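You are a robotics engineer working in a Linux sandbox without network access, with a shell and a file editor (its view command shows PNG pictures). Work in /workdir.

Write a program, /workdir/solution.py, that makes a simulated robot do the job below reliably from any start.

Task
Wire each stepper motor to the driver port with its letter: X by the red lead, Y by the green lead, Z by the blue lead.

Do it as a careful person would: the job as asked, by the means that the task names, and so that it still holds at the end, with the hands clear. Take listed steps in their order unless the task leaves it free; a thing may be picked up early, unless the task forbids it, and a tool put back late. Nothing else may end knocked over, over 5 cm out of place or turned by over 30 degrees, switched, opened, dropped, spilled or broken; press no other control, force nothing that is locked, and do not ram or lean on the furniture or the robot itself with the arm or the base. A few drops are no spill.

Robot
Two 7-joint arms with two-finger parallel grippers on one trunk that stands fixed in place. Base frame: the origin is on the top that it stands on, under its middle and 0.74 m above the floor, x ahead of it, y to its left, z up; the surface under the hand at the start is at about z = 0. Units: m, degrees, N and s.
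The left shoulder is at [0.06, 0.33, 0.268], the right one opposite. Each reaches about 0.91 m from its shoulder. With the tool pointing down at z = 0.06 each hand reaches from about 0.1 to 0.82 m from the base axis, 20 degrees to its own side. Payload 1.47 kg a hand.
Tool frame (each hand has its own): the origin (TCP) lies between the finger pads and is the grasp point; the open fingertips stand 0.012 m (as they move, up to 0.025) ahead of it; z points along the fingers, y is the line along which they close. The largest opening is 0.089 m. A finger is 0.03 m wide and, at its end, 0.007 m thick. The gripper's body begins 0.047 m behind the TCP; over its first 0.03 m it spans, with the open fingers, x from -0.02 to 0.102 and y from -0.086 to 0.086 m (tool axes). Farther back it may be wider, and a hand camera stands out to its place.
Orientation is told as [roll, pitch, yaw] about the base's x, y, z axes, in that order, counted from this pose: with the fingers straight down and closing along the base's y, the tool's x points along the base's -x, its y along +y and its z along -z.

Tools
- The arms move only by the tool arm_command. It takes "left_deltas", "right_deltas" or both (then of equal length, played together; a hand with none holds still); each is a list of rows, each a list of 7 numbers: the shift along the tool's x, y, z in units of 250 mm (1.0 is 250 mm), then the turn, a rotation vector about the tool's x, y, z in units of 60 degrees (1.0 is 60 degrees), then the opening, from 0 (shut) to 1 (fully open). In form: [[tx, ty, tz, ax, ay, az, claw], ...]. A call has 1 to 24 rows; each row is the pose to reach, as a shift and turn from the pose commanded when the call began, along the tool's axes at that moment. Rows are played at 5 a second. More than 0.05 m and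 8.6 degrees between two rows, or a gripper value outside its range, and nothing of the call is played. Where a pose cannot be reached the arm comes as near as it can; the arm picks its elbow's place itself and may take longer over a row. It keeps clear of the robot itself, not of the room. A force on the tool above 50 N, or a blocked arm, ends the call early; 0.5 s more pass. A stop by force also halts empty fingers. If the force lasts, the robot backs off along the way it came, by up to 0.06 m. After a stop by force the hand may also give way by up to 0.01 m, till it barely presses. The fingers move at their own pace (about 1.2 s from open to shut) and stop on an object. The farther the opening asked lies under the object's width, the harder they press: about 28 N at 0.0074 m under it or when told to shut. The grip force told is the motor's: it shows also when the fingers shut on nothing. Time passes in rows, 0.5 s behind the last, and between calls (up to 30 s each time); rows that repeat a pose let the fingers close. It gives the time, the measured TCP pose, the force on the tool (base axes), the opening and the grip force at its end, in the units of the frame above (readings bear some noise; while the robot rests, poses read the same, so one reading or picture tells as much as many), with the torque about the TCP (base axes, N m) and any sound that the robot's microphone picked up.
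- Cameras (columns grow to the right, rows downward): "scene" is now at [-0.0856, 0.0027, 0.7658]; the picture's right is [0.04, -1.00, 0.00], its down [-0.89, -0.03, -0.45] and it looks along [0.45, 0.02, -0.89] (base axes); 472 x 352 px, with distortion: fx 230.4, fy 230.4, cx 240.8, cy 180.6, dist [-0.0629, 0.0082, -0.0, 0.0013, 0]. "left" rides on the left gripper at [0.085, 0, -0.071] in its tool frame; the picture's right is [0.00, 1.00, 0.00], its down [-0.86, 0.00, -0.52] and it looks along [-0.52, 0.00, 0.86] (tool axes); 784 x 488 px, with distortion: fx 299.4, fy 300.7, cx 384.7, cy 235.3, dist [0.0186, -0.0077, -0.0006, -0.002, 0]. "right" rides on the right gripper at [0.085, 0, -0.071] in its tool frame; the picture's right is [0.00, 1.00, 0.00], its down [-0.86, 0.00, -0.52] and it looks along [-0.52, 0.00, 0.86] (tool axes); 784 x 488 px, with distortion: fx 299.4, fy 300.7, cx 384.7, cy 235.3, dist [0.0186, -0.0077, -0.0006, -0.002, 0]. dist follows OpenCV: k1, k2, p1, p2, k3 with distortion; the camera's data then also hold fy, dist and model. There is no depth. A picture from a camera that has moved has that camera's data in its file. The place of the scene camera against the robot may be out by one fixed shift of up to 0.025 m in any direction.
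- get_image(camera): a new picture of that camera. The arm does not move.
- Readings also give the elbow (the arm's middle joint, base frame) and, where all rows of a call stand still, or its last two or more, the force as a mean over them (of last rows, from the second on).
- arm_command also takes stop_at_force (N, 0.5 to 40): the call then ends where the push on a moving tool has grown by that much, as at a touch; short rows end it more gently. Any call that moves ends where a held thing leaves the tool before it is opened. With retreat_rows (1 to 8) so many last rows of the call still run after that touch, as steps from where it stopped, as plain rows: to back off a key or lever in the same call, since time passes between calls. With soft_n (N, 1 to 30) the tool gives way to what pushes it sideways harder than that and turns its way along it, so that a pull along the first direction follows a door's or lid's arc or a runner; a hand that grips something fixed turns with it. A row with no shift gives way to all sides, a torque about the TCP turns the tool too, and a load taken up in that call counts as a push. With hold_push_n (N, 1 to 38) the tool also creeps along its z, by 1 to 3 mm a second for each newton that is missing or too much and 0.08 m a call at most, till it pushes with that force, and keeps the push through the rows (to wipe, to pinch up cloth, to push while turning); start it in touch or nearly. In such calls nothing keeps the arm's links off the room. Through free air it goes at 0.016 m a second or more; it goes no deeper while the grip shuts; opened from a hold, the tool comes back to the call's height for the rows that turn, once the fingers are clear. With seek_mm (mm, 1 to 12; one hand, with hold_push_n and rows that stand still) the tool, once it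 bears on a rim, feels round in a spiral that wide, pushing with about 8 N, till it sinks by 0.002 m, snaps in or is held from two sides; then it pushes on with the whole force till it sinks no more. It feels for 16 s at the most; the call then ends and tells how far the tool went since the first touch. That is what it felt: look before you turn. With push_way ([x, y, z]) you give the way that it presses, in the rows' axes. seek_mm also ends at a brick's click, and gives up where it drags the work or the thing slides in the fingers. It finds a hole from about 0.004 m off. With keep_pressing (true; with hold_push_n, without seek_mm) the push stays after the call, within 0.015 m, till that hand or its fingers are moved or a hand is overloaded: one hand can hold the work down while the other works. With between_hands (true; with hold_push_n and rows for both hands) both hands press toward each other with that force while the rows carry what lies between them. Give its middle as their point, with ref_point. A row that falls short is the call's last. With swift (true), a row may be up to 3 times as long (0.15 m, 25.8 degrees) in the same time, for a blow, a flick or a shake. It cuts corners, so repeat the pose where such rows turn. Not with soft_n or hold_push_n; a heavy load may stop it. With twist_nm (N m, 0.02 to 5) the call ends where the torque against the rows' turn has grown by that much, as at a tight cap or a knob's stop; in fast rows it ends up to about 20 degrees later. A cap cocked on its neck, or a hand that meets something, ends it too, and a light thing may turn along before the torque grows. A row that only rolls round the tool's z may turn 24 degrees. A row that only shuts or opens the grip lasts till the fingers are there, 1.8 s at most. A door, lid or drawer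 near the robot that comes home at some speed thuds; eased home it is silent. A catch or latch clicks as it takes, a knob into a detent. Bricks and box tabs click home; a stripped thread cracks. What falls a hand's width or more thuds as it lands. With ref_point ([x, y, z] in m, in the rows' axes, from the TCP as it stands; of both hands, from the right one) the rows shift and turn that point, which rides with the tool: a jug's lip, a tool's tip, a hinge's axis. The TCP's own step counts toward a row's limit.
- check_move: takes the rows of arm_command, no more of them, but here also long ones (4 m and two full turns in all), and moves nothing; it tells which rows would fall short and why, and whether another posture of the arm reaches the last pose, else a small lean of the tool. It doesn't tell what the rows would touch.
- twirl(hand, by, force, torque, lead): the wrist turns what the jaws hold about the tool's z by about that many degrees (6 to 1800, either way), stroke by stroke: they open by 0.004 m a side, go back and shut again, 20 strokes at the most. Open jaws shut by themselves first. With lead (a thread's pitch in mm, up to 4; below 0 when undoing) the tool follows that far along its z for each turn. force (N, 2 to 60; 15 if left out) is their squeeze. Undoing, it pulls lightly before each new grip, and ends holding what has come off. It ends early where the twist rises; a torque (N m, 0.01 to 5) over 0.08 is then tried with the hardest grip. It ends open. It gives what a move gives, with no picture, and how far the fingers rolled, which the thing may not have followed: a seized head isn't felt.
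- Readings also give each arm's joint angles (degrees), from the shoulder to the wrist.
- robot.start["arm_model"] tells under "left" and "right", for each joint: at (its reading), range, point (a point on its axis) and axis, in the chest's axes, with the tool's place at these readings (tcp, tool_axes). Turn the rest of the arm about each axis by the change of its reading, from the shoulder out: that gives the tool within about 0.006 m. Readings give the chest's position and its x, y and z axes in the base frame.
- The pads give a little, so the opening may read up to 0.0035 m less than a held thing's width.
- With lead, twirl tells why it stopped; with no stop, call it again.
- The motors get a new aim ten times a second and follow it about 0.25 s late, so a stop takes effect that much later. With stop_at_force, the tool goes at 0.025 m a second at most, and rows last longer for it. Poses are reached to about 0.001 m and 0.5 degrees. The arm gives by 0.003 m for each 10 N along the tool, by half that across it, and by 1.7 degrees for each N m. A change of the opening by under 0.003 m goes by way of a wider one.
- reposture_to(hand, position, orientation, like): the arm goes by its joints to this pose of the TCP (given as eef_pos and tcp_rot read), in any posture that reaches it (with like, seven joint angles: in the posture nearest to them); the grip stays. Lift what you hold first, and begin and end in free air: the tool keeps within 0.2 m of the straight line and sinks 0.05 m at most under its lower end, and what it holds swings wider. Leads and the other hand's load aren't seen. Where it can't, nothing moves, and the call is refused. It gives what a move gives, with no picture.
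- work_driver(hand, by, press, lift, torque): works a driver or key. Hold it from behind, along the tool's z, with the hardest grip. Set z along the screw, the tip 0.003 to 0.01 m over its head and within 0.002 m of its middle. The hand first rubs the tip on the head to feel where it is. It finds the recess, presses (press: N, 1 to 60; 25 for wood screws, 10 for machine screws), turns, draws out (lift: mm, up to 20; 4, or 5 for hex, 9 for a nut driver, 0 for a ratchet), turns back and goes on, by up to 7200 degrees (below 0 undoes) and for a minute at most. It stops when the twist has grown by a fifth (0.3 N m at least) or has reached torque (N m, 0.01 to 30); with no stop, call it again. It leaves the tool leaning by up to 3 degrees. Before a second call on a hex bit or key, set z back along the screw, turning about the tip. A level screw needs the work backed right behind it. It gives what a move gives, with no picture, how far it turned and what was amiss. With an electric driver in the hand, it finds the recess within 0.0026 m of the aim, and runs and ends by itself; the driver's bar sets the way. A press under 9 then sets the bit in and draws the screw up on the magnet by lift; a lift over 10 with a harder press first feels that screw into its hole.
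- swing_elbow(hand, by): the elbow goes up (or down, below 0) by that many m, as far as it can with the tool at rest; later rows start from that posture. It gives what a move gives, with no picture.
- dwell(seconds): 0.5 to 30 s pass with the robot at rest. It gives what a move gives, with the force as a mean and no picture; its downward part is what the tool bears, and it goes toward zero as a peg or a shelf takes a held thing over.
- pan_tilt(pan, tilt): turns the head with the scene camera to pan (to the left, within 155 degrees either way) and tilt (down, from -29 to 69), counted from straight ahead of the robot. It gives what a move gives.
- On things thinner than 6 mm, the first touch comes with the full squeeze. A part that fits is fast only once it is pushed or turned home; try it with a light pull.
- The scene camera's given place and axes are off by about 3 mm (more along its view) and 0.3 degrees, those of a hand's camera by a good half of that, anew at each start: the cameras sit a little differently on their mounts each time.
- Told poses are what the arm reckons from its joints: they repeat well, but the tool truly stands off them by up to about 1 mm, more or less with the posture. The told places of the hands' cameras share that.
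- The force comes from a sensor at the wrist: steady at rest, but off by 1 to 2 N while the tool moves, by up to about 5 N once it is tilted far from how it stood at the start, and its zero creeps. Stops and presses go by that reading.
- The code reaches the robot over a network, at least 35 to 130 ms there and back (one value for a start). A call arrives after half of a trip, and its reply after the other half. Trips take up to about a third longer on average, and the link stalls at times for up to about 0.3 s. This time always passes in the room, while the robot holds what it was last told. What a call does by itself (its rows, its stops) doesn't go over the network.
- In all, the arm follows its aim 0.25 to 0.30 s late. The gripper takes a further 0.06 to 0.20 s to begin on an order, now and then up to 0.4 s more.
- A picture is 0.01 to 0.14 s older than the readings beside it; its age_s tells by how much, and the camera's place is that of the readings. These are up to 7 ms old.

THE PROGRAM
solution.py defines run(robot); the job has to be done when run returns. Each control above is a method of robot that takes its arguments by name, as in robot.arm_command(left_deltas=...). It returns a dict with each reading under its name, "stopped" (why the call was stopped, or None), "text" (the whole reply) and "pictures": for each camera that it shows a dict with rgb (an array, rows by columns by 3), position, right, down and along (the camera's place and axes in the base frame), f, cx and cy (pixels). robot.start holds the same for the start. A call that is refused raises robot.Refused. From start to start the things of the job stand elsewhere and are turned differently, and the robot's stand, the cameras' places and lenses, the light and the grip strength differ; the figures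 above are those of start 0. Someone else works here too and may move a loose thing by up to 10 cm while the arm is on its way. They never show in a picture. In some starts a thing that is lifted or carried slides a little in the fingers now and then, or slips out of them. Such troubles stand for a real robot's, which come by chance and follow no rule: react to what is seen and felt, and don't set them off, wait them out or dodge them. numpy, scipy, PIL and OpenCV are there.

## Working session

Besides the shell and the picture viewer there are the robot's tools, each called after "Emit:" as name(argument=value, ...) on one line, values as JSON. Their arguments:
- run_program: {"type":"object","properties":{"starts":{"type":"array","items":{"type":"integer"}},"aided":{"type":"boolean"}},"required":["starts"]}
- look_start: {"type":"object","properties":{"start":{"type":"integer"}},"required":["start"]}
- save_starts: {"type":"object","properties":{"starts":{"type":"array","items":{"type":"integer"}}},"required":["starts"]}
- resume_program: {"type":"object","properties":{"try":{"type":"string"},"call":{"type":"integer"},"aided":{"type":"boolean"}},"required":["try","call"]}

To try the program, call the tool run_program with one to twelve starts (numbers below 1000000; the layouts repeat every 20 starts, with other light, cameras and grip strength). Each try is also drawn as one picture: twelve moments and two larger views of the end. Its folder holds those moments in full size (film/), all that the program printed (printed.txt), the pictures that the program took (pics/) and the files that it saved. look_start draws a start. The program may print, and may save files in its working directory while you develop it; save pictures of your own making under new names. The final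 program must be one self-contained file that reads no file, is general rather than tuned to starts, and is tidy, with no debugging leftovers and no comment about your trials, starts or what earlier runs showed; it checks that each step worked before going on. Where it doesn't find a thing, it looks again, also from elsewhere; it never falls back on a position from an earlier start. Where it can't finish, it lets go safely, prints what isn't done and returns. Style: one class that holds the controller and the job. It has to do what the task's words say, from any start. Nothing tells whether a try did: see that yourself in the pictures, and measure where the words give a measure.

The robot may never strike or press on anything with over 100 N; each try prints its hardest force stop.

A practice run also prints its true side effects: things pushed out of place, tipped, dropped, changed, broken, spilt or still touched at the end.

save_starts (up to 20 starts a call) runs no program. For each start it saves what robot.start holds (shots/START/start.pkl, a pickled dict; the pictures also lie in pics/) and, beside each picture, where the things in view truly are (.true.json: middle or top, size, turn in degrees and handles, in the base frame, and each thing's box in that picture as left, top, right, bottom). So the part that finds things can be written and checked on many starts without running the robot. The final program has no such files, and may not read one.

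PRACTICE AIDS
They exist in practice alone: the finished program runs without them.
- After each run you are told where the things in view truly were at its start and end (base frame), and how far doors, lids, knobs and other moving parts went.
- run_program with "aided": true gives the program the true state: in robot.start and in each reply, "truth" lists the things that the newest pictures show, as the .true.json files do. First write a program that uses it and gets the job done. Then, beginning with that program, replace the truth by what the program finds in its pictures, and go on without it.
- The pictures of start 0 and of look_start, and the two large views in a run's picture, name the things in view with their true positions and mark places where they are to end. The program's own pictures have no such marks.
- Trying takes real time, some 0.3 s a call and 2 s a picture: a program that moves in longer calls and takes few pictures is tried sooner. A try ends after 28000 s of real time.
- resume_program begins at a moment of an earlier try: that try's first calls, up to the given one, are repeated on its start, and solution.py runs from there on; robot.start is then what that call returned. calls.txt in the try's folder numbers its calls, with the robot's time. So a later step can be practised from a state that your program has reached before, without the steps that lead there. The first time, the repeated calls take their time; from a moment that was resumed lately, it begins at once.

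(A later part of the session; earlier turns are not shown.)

```bash
cd /workdir; cat dev/job.py
```

```text
HANDS = {"right": -1, "left": 1}
LEADS = {"X": "red", "Y": "green", "Z": "blue"}
CAMERA = np.array([0.085, 0.0, -0.071])
DESK = (np.array([0.05, -0.45, -0.005]), np.array([0.58, 0.52, 0.09]))
AJAR, LOOSE = 0.36, 0.29
# The hands' working poses: x, y toward the hand's own side, z, yaw toward its own side, pitch.
STATIONS = {"lookout": (0.41, 0.15, 0.31, 10, 31), "aside": (0.38, 0.50, 0.38, 50, 10),
            "high": (0.41, 0.20, 0.45, 50, 10), "dangle": (0.43, 0.08, 0.50, 85, 80),
            "offer": (0.37, -0.09, 0.50, 85, 80), "watch": (0.45, 0.27, 0.24, 45, 65),
            "catch": (0.35, 0.17, 0.165, 30, 65), "pair": (0.40, 0.09, 0.19, 45, 70)}


def other(hand):
    return "left" if hand == "right" else "right"


def placed(x, y, z, yaw, pitch):
    return np.array([x, y, z]), tool_axes(yaw, pitch)


def station(hand, name):
    x, y, z, yaw, pitch = STATIONS[name]
    return placed(x, 0.05 + HANDS[hand] * y, z, HANDS[hand] * yaw, pitch)


def shifted(pose, by):
    return pose[0] + by, pose[1]


def backed(pose, by, across=0.0, under=0.0):
    return shifted(pose, pose[1] @ [-under, across, -by])


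def compose(pose, local):
    return pose[0] + pose[1] @ local[0], pose[1] @ local[1]


def inverse(pose):
    return -pose[1].T @ pose[0], pose[1].T


def grip_for(lean, depth):
    """A plug's pose in the tool frame when the fingers lean to its tip and their corner is depth past its axis."""
    c, s = np.cos(np.radians(lean)), np.sin(np.radians(lean))
    axes = plug_axes(np.array([-c, 0, s]), np.array([-s, 0, -c]))
    return np.array([-0.015, 0.0, 0.0252]) + axes @ [0.003, 0, depth], axes


DESK_GRIP, AIR_GRIP = grip_for(10, 0.0007), grip_for(25, 0.003)
AIR_VIEWS = (0.08, 0.065), (0.08, -0.065), (0.05,)


def lattice(low, high, step=0.012):
    return np.array(list(itertools.product(*(np.linspace(a, b, 2 + int((b - a) / step)) for a, b in zip(low, high)))))


HAND_POINTS = np.vstack([lattice((-0.015, -0.026, 0.0), (0.015, 0.026, 0.0252)),
                         lattice((-0.015, -0.04, -0.02), (0.015, 0.04, 0.0)),
                         lattice((-0.024, -0.06, -0.07), (0.024, 0.06, -0.035)),
                         lattice((-0.035, -0.05, -0.14), (0.035, 0.05, -0.08)),
                         lattice((0.075, -0.015, -0.095), (0.105, 0.015, -0.06))])


class Wiring:
    """Takes each lead by both plugs, one in each hand, and seats them in the ports with its letter."""

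    def __init__(self, robot):
        self.robot, self.state = robot, robot.start
        chest = np.array(self.state["chest position"]), np.array(self.state["chest axes"])
        self.arms = {hand: make_arm(self.state["arm_model"][hand], *chest) for hand in HANDS}
        self.camera_shifts = {hand: camera_shift(self.state["pictures"][hand], *self.pose(hand), self.gap(hand))[0]
                              for hand in HANDS}
        self.openings = dict.fromkeys(HANDS, 1.0)
        self.grips = {}
        self.rows = {}
        self.seated = set()
        self.letter = None
        self.setbacks = 0

    # Controller

    def pose(self, hand):
        roll, pitch, yaw = self.state[hand + "_tcp_rot"]
        return np.array(self.state[hand + "_eef_pos"]), tool_axes(yaw, pitch, roll)

    def gap(self, hand):
        return self.state[hand + "_finger_gap"]

    def joints(self, hand):
        return np.array(self.state[hand + "_joint angles"])

    def deltas(self, ways):
        def row(hand, pose):
            shift, spin = compose(inverse(self.pose(hand)), pose)
            return [*(shift / 0.25).tolist(), *(Rotation.from_matrix(spin).as_rotvec(degrees=True) / 60).tolist(),
                    self.openings[hand]]

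        return {hand + "_deltas": [row(hand, pose) for pose in way] for hand, way in ways.items()}

    def in_reach(self, ways):
        return "every row is in reach" in self.robot.check_move(**self.deltas(ways))["text"]

    def command(self, ways, **options):
        self.state = self.robot.arm_command(**self.deltas(ways), **options)
        self.check_grips()

    def check_grips(self):
        lost = [hand for hand in self.grips if self.gap(hand) < 0.003]
        for hand in lost:
            del self.grips[hand]
        if lost:
            raise RuntimeError("a plug slipped out of the fingers")

    def move(self, targets, step=0.035, **options):
        """Moves the hands together, each straight to its pose."""
        count = max(len(between(self.pose(hand), pose, step)) for hand, pose in targets.items())
        ways = {hand: between(self.pose(hand), pose, step, least=count) for hand, pose in targets.items()}
        if not self.in_reach({hand: way[::-1][::1 + count // 24][::-1] for hand, way in ways.items()}):
            raise RuntimeError("a pose is out of reach")
        for first in range(0, count, 24):
            self.command({hand: way[first:first + 24] for hand, way in ways.items()}, **options)
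            if self.state["stopped"] and options:
                return
            if self.state["stopped"]:
                raise RuntimeError("a move was stopped")

    def spare(self, hand, way):
        return follow(self.arms[hand], self.joints(hand), [self.pose(hand)] + way)

    def travel(self, hand, way):
        """Brings the hand to the way's first pose, in a posture that can follow the rest."""
        spare, joints = best_posture(self.arms[hand], way)
        direct = self.spare(hand, way)
        if joints is None or direct > min(spare - 5, 12) and direct > 0 and self.in_reach({hand: way}):
            return self.move({hand: way[0]})
        angles = Rotation.from_matrix(way[0][1] @ DOWNWARD).as_euler("xyz", degrees=True)
        self.state = self.robot.reposture_to(hand=hand, position=way[0][0].tolist(), orientation=angles.tolist(),
                                             like=joints.tolist())
        self.check_grips()

    def set_fingers(self, hand, opening):
        self.openings[hand] = opening
        self.command({hand: [self.pose(hand)] * 2})

    def look(self, hand):
        picture = self.robot.get_image(camera=hand)["pictures"][hand]
        return make_view(picture, self.pose(hand)[1] @ self.camera_shifts[hand])

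    def look_round(self, hand, pose, *offsets):
        """Views from beside and behind a pose of the tool."""
        views = []
        for offset in offsets:
            self.move({hand: backed(pose, *offset)}, 0.03)
            views.append(self.look(hand))
        return views

    # Finding things

    def survey(self):
        """Looks down on the work with both hands and notes where the rows of ports are."""
        for hand in HANDS:
            self.travel(hand, [station(hand, "lookout")])
        views = [self.look(hand) for hand in HANDS]
        for kind, box in BOXES.items():
            rows = [row for view in views if (row := find_row(view, box))]
            if not rows:
                raise RuntimeError(f"the {kind} labels are not in sight")
            self.rows[kind] = max(rows, key=lambda row: row.score)
        return views

    def seat(self, letter, kind):
        """The pose of a plug that is home in that port."""
        row = self.rows[kind]
        ahead = level(row.yaw)[0]
        return row.labels[letter] - BOXES[kind].setback * ahead + 0.002 * UP, plug_axes(-UP, ahead)

    def clearance(self, pose, seated):
        """How far a hand at that pose stays from the rig, the driver and the seated plugs."""
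        blocks = [(self.rows["driver"], (-0.0215, 0.0), (0.034, 0.088, 0.034)),
                  (self.rows["motor"], (-0.0143, -0.027), (0.032, 0.19, 0.039))]
        blocks = [(row.middle, row.yaw, offset, half) for row, offset, half in blocks]
        blocks += [(label, self.rows["motor"].yaw, (-0.0143, -0.052), (0.021, 0.021, 0.072))
                   for label in self.rows["motor"].labels.values()]
        blocks += [(self.seat(*port)[0], self.rows[port[1]].yaw, (0.0, 0.0), (0.007, 0.008, 0.072)) for port in seated]
        points = pose[0] + HAND_POINTS @ pose[1].T
        distances = []
        for middle, yaw, offset, half in blocks:
            local = np.column_stack([(points - middle) @ np.transpose(level(yaw)) - offset, points[:, 2]])
            distances.append(np.min(np.max(np.abs(local) - half, axis=1)))
        return min(distances)

    def nearest_plug(self, views, place, reach):
        """The lead's plug that is nearest to place, from all views or else from any two of them."""
        for some in [views, *itertools.combinations(views[::-1], 2)]:
            if plugs := find_plugs(some, LEADS[self.letter], place - reach, place + reach):
                return min(plugs, key=lambda plug: np.linalg.norm(plug.place - place))
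        raise RuntimeError(f"the {LEADS[self.letter]} plug is not where it was expected")

    # Taking a lead

    @staticmethod
    def lying(plug, view):
        """The pose of a plug at rest, set flat on the desk if that is about where it was seen."""
        way, middle = plug.axes[:, 0], plug.place - 0.0115 * plug.axes[:, 0]
        if abs(middle[2] - 0.0065) < 0.004 and abs(way[2]) < 0.15:
            way = unit(way * [1, 1, 0])
            middle = view.at + (middle - view.at) * (view.at[2] - 0.0065) / (view.at[2] - middle[2])
        return middle + 0.0115 * way, plug_axes(way, UP)

    @staticmethod
    def desk_grasp(plug):
        way = unit(plug[1][:, 0] * [1, 1, 0])
        return compose((plug[0] + 0.0115 * (way - plug[1][:, 0]), plug_axes(way, UP)), inverse(DESK_GRIP))

    def close_on(self, hand, plug):
        """Shuts the fingers and notes how the plug sits between them."""
        self.set_fingers(hand, 0.0)
        if self.gap(hand) < 0.009:
            self.open_and_back_off(hand, AJAR)
            raise RuntimeError("the fingers missed the plug")
        place, axes = compose(inverse(self.pose(hand)), plug)
        way = unit(axes[:, 0] * [1, 0, 1])
        middle = (place - 0.0115 * axes[:, 0]) * [1, 0, 1]
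        self.grips[hand] = middle + 0.0115 * way, plug_axes(way, np.cross(way, [0, 1, 0]))

    def open_and_back_off(self, hand, opening):
        self.grips.pop(hand, None)
        self.set_fingers(hand, opening)
        self.move({hand: backed(self.pose(hand), 0.05)}, 0.015)

    def fit_to_insert(self, hand):
        """Whether the hand holds its plug across the wide side and with the metal tip free."""
        return 0.014 < self.gap(hand) < 0.0165 and self.grips[hand][1][0, 0] < -0.7

    def pick(self, views):
        """Picks one plug of the loose lead off the desk and lifts it."""
        options = []
        for plug, hand in itertools.product(find_plugs(views, LEADS[self.letter], *DESK)[:2], HANDS):
            grasp = self.desk_grasp(self.lying(plug, views[0]))
            way = [shifted(grasp, 0.28 * UP), grasp, shifted(grasp, 0.3 * UP)]
            whole = way + [station(hand, "high"), station(hand, "dangle")]
            spare = best_posture(self.arms[hand], whole)[0]
            if spare < 5:
                whole, spare = way, min(best_posture(self.arms[hand], way)[0], 10) / 2
            if spare > 0 and (room := self.clearance(grasp, self.seated)) > 0.002:
                options.append((min(spare, 25) + 600 * min(room, 0.025), hand, plug, whole))
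        if not options:
            raise RuntimeError(f"no {LEADS[self.letter]} plug lies free")
        _, hand, plug, way = max(options, key=lambda option: option[0])
        self.travel(other(hand), [station(other(hand), "aside")])
        self.openings[hand] = AJAR
        self.travel(hand, way)
        grasp = way[1]
        inward = np.sign(grasp[1][:, 1] @ ([0.45, 0.07, 0.0] - grasp[0]))
        views = self.look_round(hand, grasp, (0.12, 0.09 * inward, 0.05), (0.12, -0.04 * inward, 0.05), (0.05,))
        plug = self.lying(self.nearest_plug(views, plug.place - 0.0115 * plug.axes[:, 0], 0.025), views[-1])
        grasp = self.desk_grasp(plug)
        self.move({hand: shifted(grasp, 0.016 * UP)}, 0.015)
        self.move({hand: grasp}, 0.004, stop_at_force=6)
        self.close_on(hand, plug)
        self.move({hand: way[2]}, 0.025)
        self.travel(hand, [station(hand, name) for name in ("high", "dangle", "offer", "pair")])

    def present(self, hand, plug):
        """Turns and shifts the holding hand till the hanging plug shows this hand a broad face."""
        holder, options = other(hand), []
        spot, facing = station(hand, "catch")
        for spin, sign in itertools.product(range(-45, 46, 15), (1, -1)):
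            change = turn(np.radians(spin) * UP)
            motion = spot - change @ plug[0], change
            hanging = compose(motion, (plug[0], plug[1] * [1, sign, sign]))
            hold, grasp = compose(motion, self.pose(holder)), compose(hanging, inverse(AIR_GRIP))
            way = [backed(grasp, *offset) for offset in AIR_VIEWS] + [grasp, station(hand, "pair")]
            spare = min(self.spare(holder, [hold, station(holder, "pair")]), self.spare(hand, way))
            options.append((min(spare, 20) + 10 * grasp[1][:, 2] @ facing[:, 2] - abs(spin) / 20, hold, hanging))
        _, hold, hanging = max(options, key=lambda option: option[0])
        self.move({holder: hold}, 0.015)
        return hanging

    def catch(self, hand):
        """Lets the lead hang from the other hand and takes its lower plug."""
        holder, watch = other(hand), station(hand, "watch")
        self.openings[hand] = AJAR
        self.travel(hand, [shifted(watch, 0.07 * UP), watch, station(hand, "catch"), station(hand, "pair")])
        if self.pose(holder)[0][2] < 0.47:
            self.move({holder: station(holder, "dangle")}, 0.025)
        self.move({holder: station(holder, "offer")}, 0.02)
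        self.state = self.robot.dwell(seconds=2)
        views = self.look_round(hand, watch, (0.0, 0.06), (0.0, -0.06))
        seen = self.nearest_plug(views, station(hand, "catch")[0], np.array([0.15, 0.15, 0.1]))
        plug = seen.place, seen.axes
        for _ in range(2):
            self.move({hand: watch}, 0.025)
            plug = self.present(hand, plug)
            self.state = self.robot.dwell(seconds=2)
            views = self.look_round(hand, compose(plug, inverse(AIR_GRIP)), *AIR_VIEWS)
            seen = self.nearest_plug(views, plug[0] - 0.0115 * plug[1][:, 0], 0.03)
            facing = max(np.vstack([seen.axes.T[1:], -seen.axes.T[1:]]), key=lambda face: face @ plug[1][:, 2])
            plug = seen.place, plug_axes(seen.axes[:, 0], facing)
            grasp = compose(plug, inverse(AIR_GRIP))
            self.move({hand: backed(grasp, 0.03)}, 0.02)
            self.move({hand: grasp}, 0.01)
            self.close_on(hand, plug)
            if self.fit_to_insert(hand):
                return self.move({h: station(h, "pair") for h in HANDS}, 0.025)
            self.open_and_back_off(hand, AJAR)
            plug = plug[0], plug_axes(plug[1][:, 0], plug[1][:, 1])
        raise RuntimeError("the hanging plug would not sit in the fingers")

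    def let_hang(self, hand):
        """Lets go of this hand's plug once it hangs from the other hand."""
        self.move({h: station(h, "pair") for h in HANDS}, 0.025)
        self.move({hand: shifted(station(hand, "catch"), 0.06 * UP), other(hand): station(other(hand), "offer")}, 0.025)
        self.open_and_back_off(hand, 0.6)

    # Plugging in

    def way_in(self, hand, kind, grip):
        """The tool's poses before the driver, above the port and with the plug home."""
        home = compose(self.seat(self.letter, kind), inverse(grip))
        return [self.waiting(hand, home[0][1] + 0.02 * HANDS[hand], 25), shifted(home, 0.055 * UP), home]

    def waiting(self, hand, y, yaw):
        return placed(self.rows["driver"].middle[0] + 0.055, y, 0.15, yaw * HANDS[hand], 65)

    def plan(self):
        """Which hand seats its plug first, and in which box."""
        options = []
        for hand, (kind, later) in itertools.product(HANDS, itertools.permutations(BOXES)):
            first = self.way_in(hand, kind, self.grips[hand])
            second = self.way_in(other(hand), later, self.grips[other(hand)])
            room = min(self.clearance(first[-1], self.seated),
                       self.clearance(second[-1], self.seated | {(self.letter, kind)}))
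            spare = min(self.spare(hand, first), self.spare(other(hand), second))
            onward = (first[-1][0] - second[-1][0])[1] * HANDS[hand] > -0.03
            options.append((min(spare, 15) + 10 * onward + 3 * (kind == "motor") + 3000 * min(room, 0.002), hand, kind))
        return max(options)[1:]

    def approach(self, hand, kind, grip):
        """Brings the hand before the driver, with the other one beside it if that holds the lead."""
        way = self.way_in(hand, kind, grip)
        targets = {hand: way[0]}
        if other(hand) in self.grips:
            targets[other(hand)] = self.waiting(other(hand), way[-1][0][1] - 0.17 * HANDS[hand], 40)
        self.move(targets, 0.025)
        return way

    def sight_label(self, view, kind):
        row = self.rows[kind]
        label = find_label(view, BOXES[kind], row.labels[self.letter], row.yaw, 0.008)
        if label.score < 0.7 or max(label.letters, key=label.letters.get) != self.letter:
            raise RuntimeError(f"the {kind}'s {self.letter} label is not where it was")
        row.labels[self.letter] = label.place

    def insert(self, hand, kind):
        """Seats the hand's plug in the port with its letter and lets go."""
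        before, above, home = self.approach(hand, kind, self.grips[hand])
        self.move({hand: above}, 0.02)
        self.sight_label(self.look(hand), kind)
        home = self.way_in(hand, kind, self.grips[hand])[-1]
        self.move({hand: shifted(home, 0.022 * UP)}, 0.015)
        self.move({hand: shifted(home, 0.016 * UP)}, 0.004)
        self.move({hand: shifted(home, -0.002 * UP)}, 0.002, stop_at_force=5)
        snapped = self.state.get("heard") == "snap"
        for feel in ({}, {"seek_mm": 4}):
            if not snapped:
                self.command({hand: [self.pose(hand)] * 8}, hold_push_n=16, push_way=(-UP @ home[1]).tolist(), **feel)
                snapped = self.state.get("heard") == "snap"
        if not snapped:
            self.move({hand: shifted(self.pose(hand), 0.04 * UP)}, 0.01)
            self.move({hand: before}, 0.025)
            raise RuntimeError("the plug did not snap home")
        self.seated.add((self.letter, kind))
        self.open_and_back_off(hand, LOOSE)
        self.look(hand)
        self.move({hand: shifted(before, 0.03 * UP)}, 0.025)
        self.move({hand: placed(0.40, before[0][1] + 0.2 * HANDS[hand], 0.3, 45 * HANDS[hand], 35)})

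    # The job

    def next_lead(self, letters, views):
        """The lead that lies over the driver if there is one, else the one with the shortest span."""
        row = self.rows["driver"]
        ahead, left = level(row.yaw)
        top = row.middle + lattice((-0.05, -0.08, 0.003), (0.005, 0.08, 0.02), 0.004) @ np.array([ahead, left, UP])

        def urgency(letter):
            seen = np.min([sample(colour_mask(view, LEADS[letter]), project(view, top)) for view in views], axis=0)
            span = np.linalg.norm(self.seat(letter, "motor")[0] - self.seat(letter, "driver")[0])
            return float(np.sum(seen > 0.5) > 8) - span

        return max(letters, key=urgency)

    def step(self):
        """Does the next thing that the state of the work calls for; False once nothing is left."""
        open_ends = [kind for kind in BOXES if (self.letter, kind) not in self.seated]
        unfit = [hand for hand in self.grips if not self.fit_to_insert(hand)]
        if not self.grips:
            views = self.survey()
            letters = [letter for letter in LEADS if any((letter, kind) not in self.seated for kind in BOXES)]
            if not letters:
                return False
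            self.letter = self.next_lead(letters, views)
            self.pick(views)
        elif len(self.grips) < len(open_ends):
            self.catch(other(*self.grips))
        elif len(self.grips) == 1:
            self.insert(*self.grips, *open_ends)
        elif unfit:
            self.let_hang(unfit[0])
        else:
            self.insert(*self.plan())
        return True

    def run(self):
        while self.setbacks < 5:
            try:
                if not self.step():
                    return
            except (RuntimeError, self.robot.Refused) as setback:
                self.setbacks += 1
                print(f"Setback: {setback}.")


def run(robot):
    Wiring(robot).run()
```

```bash
cd /workdir; cat dev/vision.py; cat dev/arm.py; cat dev/debug.py
```

```text
import itertools
import math
from types import SimpleNamespace

import cv2
import numpy as np
from scipy.ndimage import map_coordinates
from scipy.optimize import least_squares
from scipy.spatial.transform import Rotation

UP = np.array([0.0, 0.0, 1.0])
DOWNWARD = np.diag([-1.0, 1.0, -1.0])


def unit(v):
    return v / np.linalg.norm(v, axis=-1, keepdims=True)


def turn(vector):
    return cv2.Rodrigues(np.asarray(vector, float))[0]


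def tool_axes(yaw, pitch=0.0, roll=0.0):
    return Rotation.from_euler("xyz", [roll, pitch, yaw], degrees=True).as_matrix() @ DOWNWARD


def make_view(picture, shift=0.0):
    u, _, vt = np.linalg.svd(np.array([picture["right"], picture["down"], picture["along"]]).T)
    lens = np.array([[picture["f"], 0, picture["cx"]], [0, picture.get("fy", picture["f"]), picture["cy"]], [0, 0, 1]])
    rgb = np.asarray(picture["rgb"], np.float32)
    return SimpleNamespace(rgb=rgb, grey=rgb.mean(axis=2), at=np.array(picture["position"]) + shift, axes=u @ vt,
                           lens=lens, dist=np.array(picture.get("dist", [0.0] * 5), float), masks={})


def project(view, points):
    local = (np.asarray(points, float) - view.at) @ view.axes
    depth = np.maximum(local[..., 2], 1e-3)
    x, y = np.clip(local[..., 0] / depth, -1.8, 1.8), np.clip(local[..., 1] / depth, -1.3, 1.3)
    k1, k2, p1, p2, k3 = view.dist
    r2 = x * x + y * y
    gain = 1 + r2 * (k1 + r2 * (k2 + r2 * k3))
    u = x * gain + 2 * p1 * x * y + p2 * (r2 + 2 * x * x)
    v = y * gain + p1 * (r2 + 2 * y * y) + 2 * p2 * x * y
    return np.stack([view.lens[0, 0] * u + view.lens[0, 2], view.lens[1, 1] * v + view.lens[1, 2]], axis=-1)


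def sample(image, pixels, outside=0.0):
    return map_coordinates(image, [pixels[..., 1], pixels[..., 0]], order=1, cval=outside)


STROKES = {
    "X": [[(-5.3, -2.2), (5.3, 2.2)], [(-5.3, 2.2), (5.3, -2.2)]],
    "Y": [[(-5.3, -2.2), (1.0, 0.0), (-5.3, 2.2)], [(1.0, 0.0), (5.3, 0.0)]],
    "Z": [[(-5.3, -1.8), (-5.3, 1.9), (5.3, -1.9), (5.3, 1.9)]],
    "E": [[(-5.3, 1.8), (-5.3, -1.6), (5.3, -1.6), (5.3, 1.8)], [(0.0, -1.6), (0.0, 1.2)]],
}
BOXES = {
    "motor": SimpleNamespace(letters="XYZ", pitch=0.126, top=0.0385, label=0.0153, setback=0.023),
    "driver": SimpleNamespace(letters="XYZE", pitch=0.042, top=0.0345, label=0.0165, setback=0.0294),
}


def level(yaw):
    """The level unit vectors ahead and to the left for a yaw in degrees."""
    c, s = np.cos(np.radians(yaw)), np.sin(np.radians(yaw))
    return np.array([c, s, 0.0]), np.array([-s, c, 0.0])


def top_view(view, centre, yaw, half, cell):
    """The picture redrawn on the level plane through centre, and the place of each of its cells."""
    ahead, left = level(yaw)
    rows, columns = (np.arange(-round(h / cell), round(h / cell) + 1) * cell for h in half)
    places = centre + rows[:, None, None] * ahead + columns[None, :, None] * left
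    pixels = project(view, places).astype(np.float32)
    return cv2.remap(view.rgb, pixels[..., 0], pixels[..., 1], cv2.INTER_LINEAR), places


def label_pattern(letter, size, cell, yaw=0.0):
    """A light square with a dark letter on a dark ground, as a top view shows it."""
    fine, count = 8, 2 * round(0.0105 / cell) + 1
    canvas = np.zeros((count * fine, count * fine), np.uint8)
    spin = turn([0, 0, np.radians(yaw)])[:2, :2]

    def pixels(points):
        return np.int32(np.round((np.array(points) @ spin.T * size / 16.5 / cell * fine + (count * fine - 1) / 2)[:, ::-1]))

    cv2.fillPoly(canvas, [pixels([(-8.25, -8.25), (-8.25, 8.25), (8.25, 8.25), (8.25, -8.25)])], 255)
    cv2.polylines(canvas, [pixels(s) for s in STROKES[letter]], False, 0, round(0.13 * size / cell * fine))
    small = cv2.resize(canvas.astype(np.float32), (count, count), interpolation=cv2.INTER_AREA)
    return cv2.GaussianBlur(small, (0, 0), 0.0005 / cell)


def likeness(image, pattern):
    return np.pad(cv2.matchTemplate(image, pattern, cv2.TM_CCOEFF_NORMED), [(size // 2,) * 2 for size in pattern.shape])


def find_label(view, box, place, yaw, reach=0.005):
    """The label within reach of place: its middle, how well it matches, and how like each letter it is."""
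    cell = 0.0005
    image, places = top_view(view, place, yaw, (reach + 0.011,) * 2, cell)
    red = np.ascontiguousarray(image[..., 0])
    patterns = {letter: label_pattern(letter, box.label, cell) for letter in box.letters}
    score = np.max([likeness(red, pattern) for pattern in patterns.values()], axis=0)
    i, j = np.unravel_index(np.argmax(score), score.shape)
    if score[i, j] <= 0:
        return SimpleNamespace(place=place, score=0.0, letters=dict.fromkeys(box.letters, 0.0))
    shift = [(c - a) / (2 * (2 * b - a - c) + 1e-9) for a, b, c in (score[i - 1:i + 2, j], score[i, j - 1:j + 2])]
    letters = {letter: float(likeness(red, pattern[8:-8, 11:-11])[i - 1:i + 2, j - 1:j + 2].max())
               for letter, pattern in patterns.items()}
    return SimpleNamespace(place=places[i, j] + cell * np.dot(shift, level(yaw)), score=float(score[i, j]), letters=letters)


def find_row(view, box):
    """The row of labels on the rig or on the driver: its yaw and the place of each letter, or None."""
    cell, count = 0.001, len(box.letters)
    image, places = top_view(view, np.array([0.27, 0.06, box.top]), 0.0, (0.21, 0.33), cell)
    red = image[..., 0] + np.random.default_rng(0).normal(0, 1, image.shape[:2]).astype(np.float32)
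    slots = (np.arange(count) - (count - 1) / 2) * box.pitch
    best = (0.0,)
    for coarse in range(-27, 28, 9):
        score = np.max([likeness(red, label_pattern(c, box.label, cell, coarse)) for c in box.letters], axis=0)
        score = cv2.dilate(np.maximum(score, 0) ** 2, np.ones((3, 3)))
        for yaw in np.arange(coarse - 4.0, coarse + 5.0):
            steps = np.round(slots[:, None] * level(yaw)[1][:2] / cell).astype(int)
            total = sum(np.roll(score, -step, axis=(0, 1)) for step in steps)
            if total.max() > best[0]:
                best = (total.max(), yaw, places[np.unravel_index(np.argmax(total), total.shape)])
    if len(best) == 1:
        return None
    _, yaw, middle = best
    labels = [find_label(view, box, middle + slot * level(yaw)[1], yaw) for slot in slots]
    scores = np.array([label.score for label in labels])
    readings = sorted((sum(label.letters[c] for label, c in zip(labels, order)), order)
                      for order in itertools.permutations(box.letters))
    if np.sum(scores > 0.72) < count - 1 or readings[-1][0] - readings[-2][0] < 0.04:
        return None
    along, middle = np.polyfit(slots, [label.place for label in labels], 1, w=np.maximum(scores - 0.65, 1e-3))
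    if abs(np.linalg.norm(along) - 1) > 0.03:
        return None
    return SimpleNamespace(yaw=np.degrees(np.arctan2(-along[0], along[1])), middle=middle, score=scores.mean(),
                           labels={c: middle + slot * along for c, slot in zip(readings[-1][1], slots)})


def finger_outline(gap):
    """Points on the outline of the open fingers in the tool frame, and beside each a point just outside."""
    edges = [((0.015, 0.0032, 0.011), (0.015, 0.006, 0.011), (0, 0, 1)),
             ((0.011, 0.0, 0.0109), (-0.009, 0.0, 0.0109), (0, -1, 1)),
             ((-0.0144, 0.0, 0.008), (-0.0144, 0.0, -0.008), (-1, -1, 0)),
             ((0.015, 0.0077, 0.0105), (0.015, 0.0077, 0.001), (1, 1, 0))]
    ends = np.array([[a, b] for a, b, _ in edges]) + [0, gap / 2, 0]
    outward = np.array([o for *_, o in edges], float)
    return np.concatenate([ends, ends * [1, -1, 1]]), np.concatenate([outward, outward * [1, -1, 1]])


def camera_shift(picture, place, axes, gap):
    """How far the hand's camera truly sits off its told place, in tool axes, judged by the open fingers."""
    view = make_view(picture)
    image = cv2.GaussianBlur(view.grey, (0, 0), 0.6)
    ends, outward = finger_outline(gap)
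    points = np.linspace(ends[:, 0], ends[:, 1], 8, axis=1)

    def pixels(local, shift):
        return project(view, place + (local - shift) @ axes.T)

    tangent = unit(pixels(ends[:, 1], 0) - pixels(ends[:, 0], 0))
    normal = tangent[:, ::-1] * [1, -1]
    normal *= np.sign(np.sum(normal * (pixels(ends[:, 0] + 1e-3 * outward, 0) - pixels(ends[:, 0], 0)), axis=1))[:, None]
    shift = np.zeros(3)
    for reach in (14.0, 5.0, 2.5):
        steps = np.arange(-reach - 1, reach + 1.01, 0.1)
        start = pixels(points, shift)
        profile = sample(image, start[:, :, None] + steps[:, None] * normal[:, None, None]).mean(axis=1)
        rise = profile[:, 20:] - profile[:, :-20]
        if reach > 3:
            rise /= profile[:, :-20] + 20
        offset = steps[10:-10][np.argmax(rise, axis=1)]

        def misfit(trial):
            return np.einsum("epi,ei->e", pixels(points, trial) - start, normal) / 8 - offset

        fit = least_squares(misfit, shift, loss="soft_l1", f_scale=0.5, x_scale=1e-3)
        shift = fit.x
    return shift, fit.fun


def block(back, front, wide, high):
    return np.array(list(itertools.product((back, front), (-wide / 2, wide / 2), (-high / 2, high / 2))))


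def sleeve(*rings):
    around = np.linspace(0, 2 * np.pi, 8, endpoint=False)
    return np.array([[at, radius * np.cos(a), radius * np.sin(a)] for at, radius in rings for a in around])


# A plug's frame lies in the front face of its body: x toward the metal tip, y across its wide side.
BODY = block(-0.023, 0.0, 0.0146, 0.0126)
TIP = block(0.0, 0.0135, 0.012, 0.008)
RELIEF = sleeve((-0.023, 0.0056), (-0.034, 0.0031))
CORD = sleeve((-0.034, 0.0025), (-0.046, 0.0025))


def plug_axes(way, facing):
    """The axes of a plug that points along way and turns its broad face toward facing."""
    across = unit(np.cross(facing, way))
    return np.column_stack([way, across, np.cross(way, across)])


def colour_mask(view, colour):
    """For each pixel, from 0 to 1, how surely it shows the lead of that colour."""
    if colour not in view.masks:
        red, green, blue = cv2.GaussianBlur(view.rgb, (0, 0), 0.6).transpose(2, 0, 1)
        excess = {"red": 0.45 * np.minimum(red - 2 * green + blue, red - blue),
                  "green": green - np.maximum(red, blue),
                  "blue": blue - green - 0.5 * np.abs(green - red)}[colour]
        view.masks[colour] = np.clip((excess / (red + green + blue + 12) - 0.035) / 0.06, 0, 1)
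    return view.masks[colour]


def outline_distance(corners, pixels):
    """The signed distance of pixels from the convex outline of the corners, below 0 inside."""
    hull = corners[cv2.convexHull(corners.astype(np.float32), returnPoints=False)[:, 0]]
    normals = unit(np.roll(hull, -1, axis=0) - hull + 1e-9)[:, ::-1] * [1, -1]
    return np.max(normals @ pixels.T - np.sum(normals * hull, axis=1)[:, None], axis=0)


def plug_distance(view, place, axes, pixels):
    body, relief, cord, tip = (outline_distance(project(view, place + part @ axes.T), pixels)
                               for part in (BODY, RELIEF, CORD, TIP))
    if (view.at - place) @ axes[:, 0] > 0:
        body = np.maximum(body, -tip)
    return np.min([body, relief, cord], axis=0)


def fit_plug(views, colour, place, axes, margin=7):
    """Shifts and turns a plug till its outline matches the colour in all views."""
    windows = []
    for view in views:
        corners = project(view, place + np.vstack([BODY, RELIEF[:8]]) @ axes.T)
        region = np.zeros(view.grey.shape, np.uint8)
        cv2.fillConvexPoly(region, cv2.convexHull(np.int32(corners)), 1)
        rows, columns = np.nonzero(cv2.dilate(region, np.ones((2 * margin + 1,) * 2, np.uint8)))
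        windows.append((view, np.column_stack([columns, rows]).astype(float), colour_mask(view, colour)[rows, columns]))
    middle = place - 0.0115 * axes[:, 0]

    def pose(change):
        turned = axes @ turn(change[3:6] / 10)
        return middle + change[:3] / 1000 + 0.0115 * turned[:, 0], turned

    def misfit(change, blur):
        swell, offsets = change[6], change[7:].reshape(-1, 2)
        return np.concatenate([np.clip(0.5 - (plug_distance(view, *pose(change), pixels + offset) - swell) / blur, 0, 1) - seen
                               for (view, pixels, seen), offset in zip(windows, offsets)]
                              + [0.01 * change[:6], [3 * swell], 1.5 * offsets.ravel()])

    change = np.full(7 + 2 * len(views), 0.1)
    for blur in (4.0, 2.0):
        fit = least_squares(misfit, change, args=(blur,), method="lm", max_nfev=12 * len(change), ftol=1e-3)
        change = fit.x
    place, axes = pose(change)
    return SimpleNamespace(place=place, axes=axes, misfit=2 * fit.cost / (1 + sum(seen.sum() for *_, seen in windows)))


def thick_spots(views, colour, low, high):
    """Places between the corners low and high at which the lead is as thick as a plug in all views."""
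    depths = [cv2.distanceTransform(np.uint8(colour_mask(v, colour) > 0.5), cv2.DIST_L2, 5) for v in views]
    first = views[0]
    rows, columns = np.nonzero((depths[0] >= 2.5) & (depths[0] >= cv2.dilate(depths[0], np.ones((3, 3))) - 0.5))
    if not len(rows):
        return []
    pixels = np.column_stack([columns, rows]).astype(float)[::1 + len(rows) // 1500]
    flat = cv2.undistortPoints(pixels[:, None], first.lens, first.dist)[:, 0]
    rays = np.column_stack([flat, np.ones(len(flat))]) @ first.axes.T
    points = (first.at + rays[:, None] * np.arange(0.08, 0.6, 0.002)[:, None]).reshape(-1, 3)
    points = points[np.all((points > low) & (points < high), axis=1)]
    radii = np.array([sample(d, project(v, points)) * ((points - v.at) @ v.axes[:, 2]) / v.lens[0, 0]
                      for v, d in zip(views, depths)])
    radius = np.where(radii.max(axis=0) < 0.014, radii.min(axis=0), 0)
    spots = []
    while len(spots) < 5 and radius.max(initial=0) > 0.0046:
        near = np.linalg.norm(points - points[np.argmax(radius)], axis=1) < 0.022
        spots.append(points[near & (radius > 0.85 * radius.max())].mean(axis=0))
        radius[near] = 0
    return spots


def find_plugs(views, colour, low, high):
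    """The plugs of that colour between the corners low and high, the best match first."""
    ways = unit(np.random.default_rng(0).normal(size=(1500, 3)))
    steps = np.array([-22, -18, -10, -7, 7, 10, 14, 18, 22, 26, 30]) / 1000
    plugs = []
    for spot in thick_spots(views, colour, low, high):
        points = spot - ways[:, None] * steps[:, None]
        seen = np.mean([sample(colour_mask(v, colour), project(v, points)) for v in views], axis=0)
        score = seen @ np.where(steps < -0.015, -1.0, 1.0)
        guesses = []
        for _ in range(3):
            near = ways @ ways[np.argmax(score)] > 0.6
            way = unit(ways[near & (score > score.max() - 0.15)].mean(axis=0))
            guesses.append(fit_plug(views, colour, spot + 0.0115 * way, plug_axes(way, UP + [0.01, 0, 0])))
            score[near] = -9
            if guesses[-1].misfit < 0.05:
                break
        rough = min(guesses, key=lambda plug: plug.misfit)
        fits = [fit_plug(views, colour, rough.place, rough.axes @ turn([roll, 0, 0]), 4) for roll in np.radians([0, 45, 90, 135])]
        plugs.append(min(fits, key=lambda plug: plug.misfit))
    plugs.sort(key=lambda plug: plug.misfit)
    return [p for i, p in enumerate(plugs) if p.misfit < 0.12 and all(np.linalg.norm(p.place - q.place) > 0.026 for q in plugs[:i])]


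def between(start, end, step=0.04, angle=8.0, least=1):
    """Evenly spaced poses on the straight way from one pose to another, without the first."""
    spin = cv2.Rodrigues(start[1].T @ end[1])[0][:, 0]
    count = max(least, math.ceil(np.linalg.norm(end[0] - start[0]) / step), math.ceil(np.degrees(np.linalg.norm(spin)) / angle))
    return [(start[0] + (end[0] - start[0]) * k / count, start[1] @ turn(spin * k / count)) for k in range(1, count + 1)]


def make_arm(model, chest, chest_axes):
    return SimpleNamespace(at=np.array(model["at"]), limits=np.array(model["range"]).T,
                           points=chest + np.array(model["point"]) @ chest_axes, axes=unit(np.array(model["axis"]) @ chest_axes),
                           tcp=chest + np.array(model["tcp"]) @ chest_axes, tool=(np.array(model["tool_axes"]) @ chest_axes).T)


def arm_frames(arm, joints):
    """The tool's place and axes, and a point and the direction of each joint's axis."""
    spin, shift, points, axes = np.eye(3), np.zeros(3), [], []
    for point, axis, change in zip(arm.points, arm.axes, np.radians(joints - arm.at)):
        points.append(spin @ point + shift)
        axes.append(spin @ axis)
        spin = spin @ turn(axis * change)
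        shift = points[-1] - spin @ point
    return spin @ arm.tcp + shift, spin @ arm.tool, np.array(points), np.array(axes)


def solve_arm(arm, pose, joints, rounds=8):
    """Joint angles near the given ones that bring the tool to the pose, or None."""
    for _ in range(rounds):
        place, tool, points, axes = arm_frames(arm, joints)
        error = np.concatenate([pose[0] - place, 0.3 * cv2.Rodrigues(pose[1] @ tool.T)[0][:, 0]])
        if np.linalg.norm(error) < 0.002:
            return joints
        jacobian = np.vstack([np.cross(axes, place - points).T, 0.3 * axes.T])
        change = jacobian.T @ np.linalg.solve(jacobian @ jacobian.T + 1e-4 * np.eye(6), error)
        joints = np.clip(joints + np.degrees(change) * min(1.0, 0.4 / np.abs(change).max()), *arm.limits)
    return None


def comfort(arm, joints):
    """Degrees to spare before a joint's end, a stretched arm, a straight wrist or an elbow low or far back."""
    ends = min(np.min(joints - arm.limits[0]), np.min(arm.limits[1] - joints))
    elbow = arm_frames(arm, joints)[2][3]
    return min(ends, joints[3] - 35, joints[5] - 12, 78 - abs(joints[1]), 250 * (elbow[0] + 0.09))


def follow(arm, joints, way, floor=0.0):
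    """The least that the arm has to spare as it goes along the way from these joint angles."""
    spare = math.inf
    for pose in [way[0]] + [pose for leg in itertools.pairwise(way) for pose in between(*leg, 0.07, 20.0)]:
        joints = solve_arm(arm, pose, joints)
        spare = 0.0 if joints is None else min(spare, comfort(arm, joints))
        if spare <= floor:
            break
    return spare


def best_posture(arm, way):
    """The most that the arm can have to spare along the way, and the joint angles to begin it with."""
    offset = way[0][0] - arm.points[0]
    bearing = np.degrees(np.arctan2(offset[1], offset[0])) * arm.axes[0, 2]
    best = (0.0, None)
    for swivel, wrist in itertools.product((0, 25, 50, 75, 100, -30), (-120, 0, 120)):
        joints = solve_arm(arm, way[0], np.array([bearing - swivel, 35, swivel, 110, 0, 80, wrist], float), 40)
        if joints is not None and (spare := follow(arm, joints, way, best[0])) > best[0]:
            best = (spare, joints)
    return best


import pickle, traceback, sys, time
np.set_printoptions(precision=1, suppress=True, linewidth=250)


class Spy:
    def __init__(self, robot):
        self._r = robot; self.start = robot.start; self.Refused = robot.Refused
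        self.f = open("log.txt", "w"); self.n = 0; self.calls = 0; self.job = None; self.t0 = time.process_time()

    def log(self, *a):
        print(*a, file=self.f, flush=True)

    def where(self):
        names = [f.name for f in traceback.extract_stack() if hasattr(Wiring, f.name) and f.name not in ("run", "command", "move", "look", "__init__", "wire", "step", "in_reach", "look_round")]
        return ">".join(names)

    def __getattr__(self, name):
        def call(**k):
            self.calls += 1
            try:
                r = getattr(self._r, name)(**k)
            except Exception as e:
                self.log(self.calls, self.where(), name, "REFUSED", e); raise
            head = f"{self.calls} {self.where()}"
            if name == "check_move":
                if "every row" not in r["text"]:
                    self.log(head, "CHECK", r["text"][:260])
            elif name == "get_image":
                self.n += 1; j = self.job
                keep = dict(r, state={a: b for a, b in j.state.items() if a not in ("pictures", "arm_model")}, shift=j.camera_shifts, grips=dict(j.grips), rows={a: vars(b) for a, b in j.rows.items()})
                pickle.dump(keep, open(f"{self.n:03d}_{self.where().split('>')[0]}_{k['camera'][0]}.pkl", "wb"))
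                self.log(head, "PIC", self.n, k["camera"])
                if "catch" in self.where() and r.get("truth"):
                    self.log("     true", [(t["centre"], t["yaw"], t["tilt"]) for t in r["truth"] if t["name"] == LEADS[j.letter] + " plug" and t["centre"][2] < 0.3])
                for h in j.grips if "catch" not in self.where() else ():
                    p, R = compose(j.pose(h), j.grips[h]); c = p - 0.0047 * R[:, 0]
                    T = [t for t in r.get("truth") or [] if t["name"].endswith("plug") and np.linalg.norm(t["centre"] - c) < 0.03]
                    for t in T:
                        self.log("     held", h, "true-believed(tool mm)", (t["centre"] - c) @ j.pose(h)[1] * 1000, "tilt", t["tilt"], "believed", round(np.degrees(np.arccos(abs(R[2, 0]))), 1))
            else:
                hands = [h for h in HANDS if h + "_deltas" in k or k.get("hand") == h]
                out = [f"{h[0]} {np.array(r[h + '_eef_pos']) * 1000} {np.int32(np.round(r[h + '_tcp_rot']))} F{np.array(r[h + '_ft_force'])} g{r[h + '_finger_gap'] * 1000:.1f} j{np.int32(r[h + '_joint angles'])}" for h in hands]
                opts = {a: b for a, b in k.items() if a in ("stop_at_force", "hold_push_n", "seek_mm", "soft_n")}
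                self.log(head, "" if name == "arm_command" else name, " | ".join(out), opts or "", (r.get("stopped") or "")[:90], ("HEARD " + str(r["heard"])) if r.get("heard") else "", f"t{r['t']}")
            return r
        return call


def watch(name, show):
    inner = globals()[name]

    def outer(*a, **k):
        r = inner(*a, **k)
        if sys._getframe(1).f_code.co_name not in ("find_plugs", "find_row"):
            SPY.log("    ", name, show(r, *a))
        return r
    globals()[name] = outer


def plug_text(p):
    return f"{p.place * 1000} a{p.axes[:, 0] * 100} w{p.axes[:, 1] * 100} m{p.misfit:.3f}"


watch("find_plugs", lambda r, *a: " | ".join(map(plug_text, r)))
watch("fit_plug", lambda r, *a: plug_text(r))
watch("find_row", lambda r, *a: r and f"{''.join(r.labels)} {r.middle * 1000} yaw {r.yaw:.1f} s{r.score:.2f}")
watch("find_label", lambda r, v, b, p, *a: f"{(r.place - p) * 1000} s{r.score:.2f} " + " ".join(f"{c}{s:.2f}" for c, s in r.letters.items()))


def print(*a, file=None, _print=print, **k):
    if file is None and "SPY" in globals():
        SPY.log("!!!!", *a)
    _print(*a, file=file, **k)


def run(robot):
    global SPY
    SPY = Spy(robot)
    SPY.job = job = Wiring(SPY)
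    try:
        job.run()
    except Exception:
        SPY.log(traceback.format_exc()); print(traceback.format_exc()[-500:])
    SPY.log("cpu", time.process_time() - SPY.t0)
```

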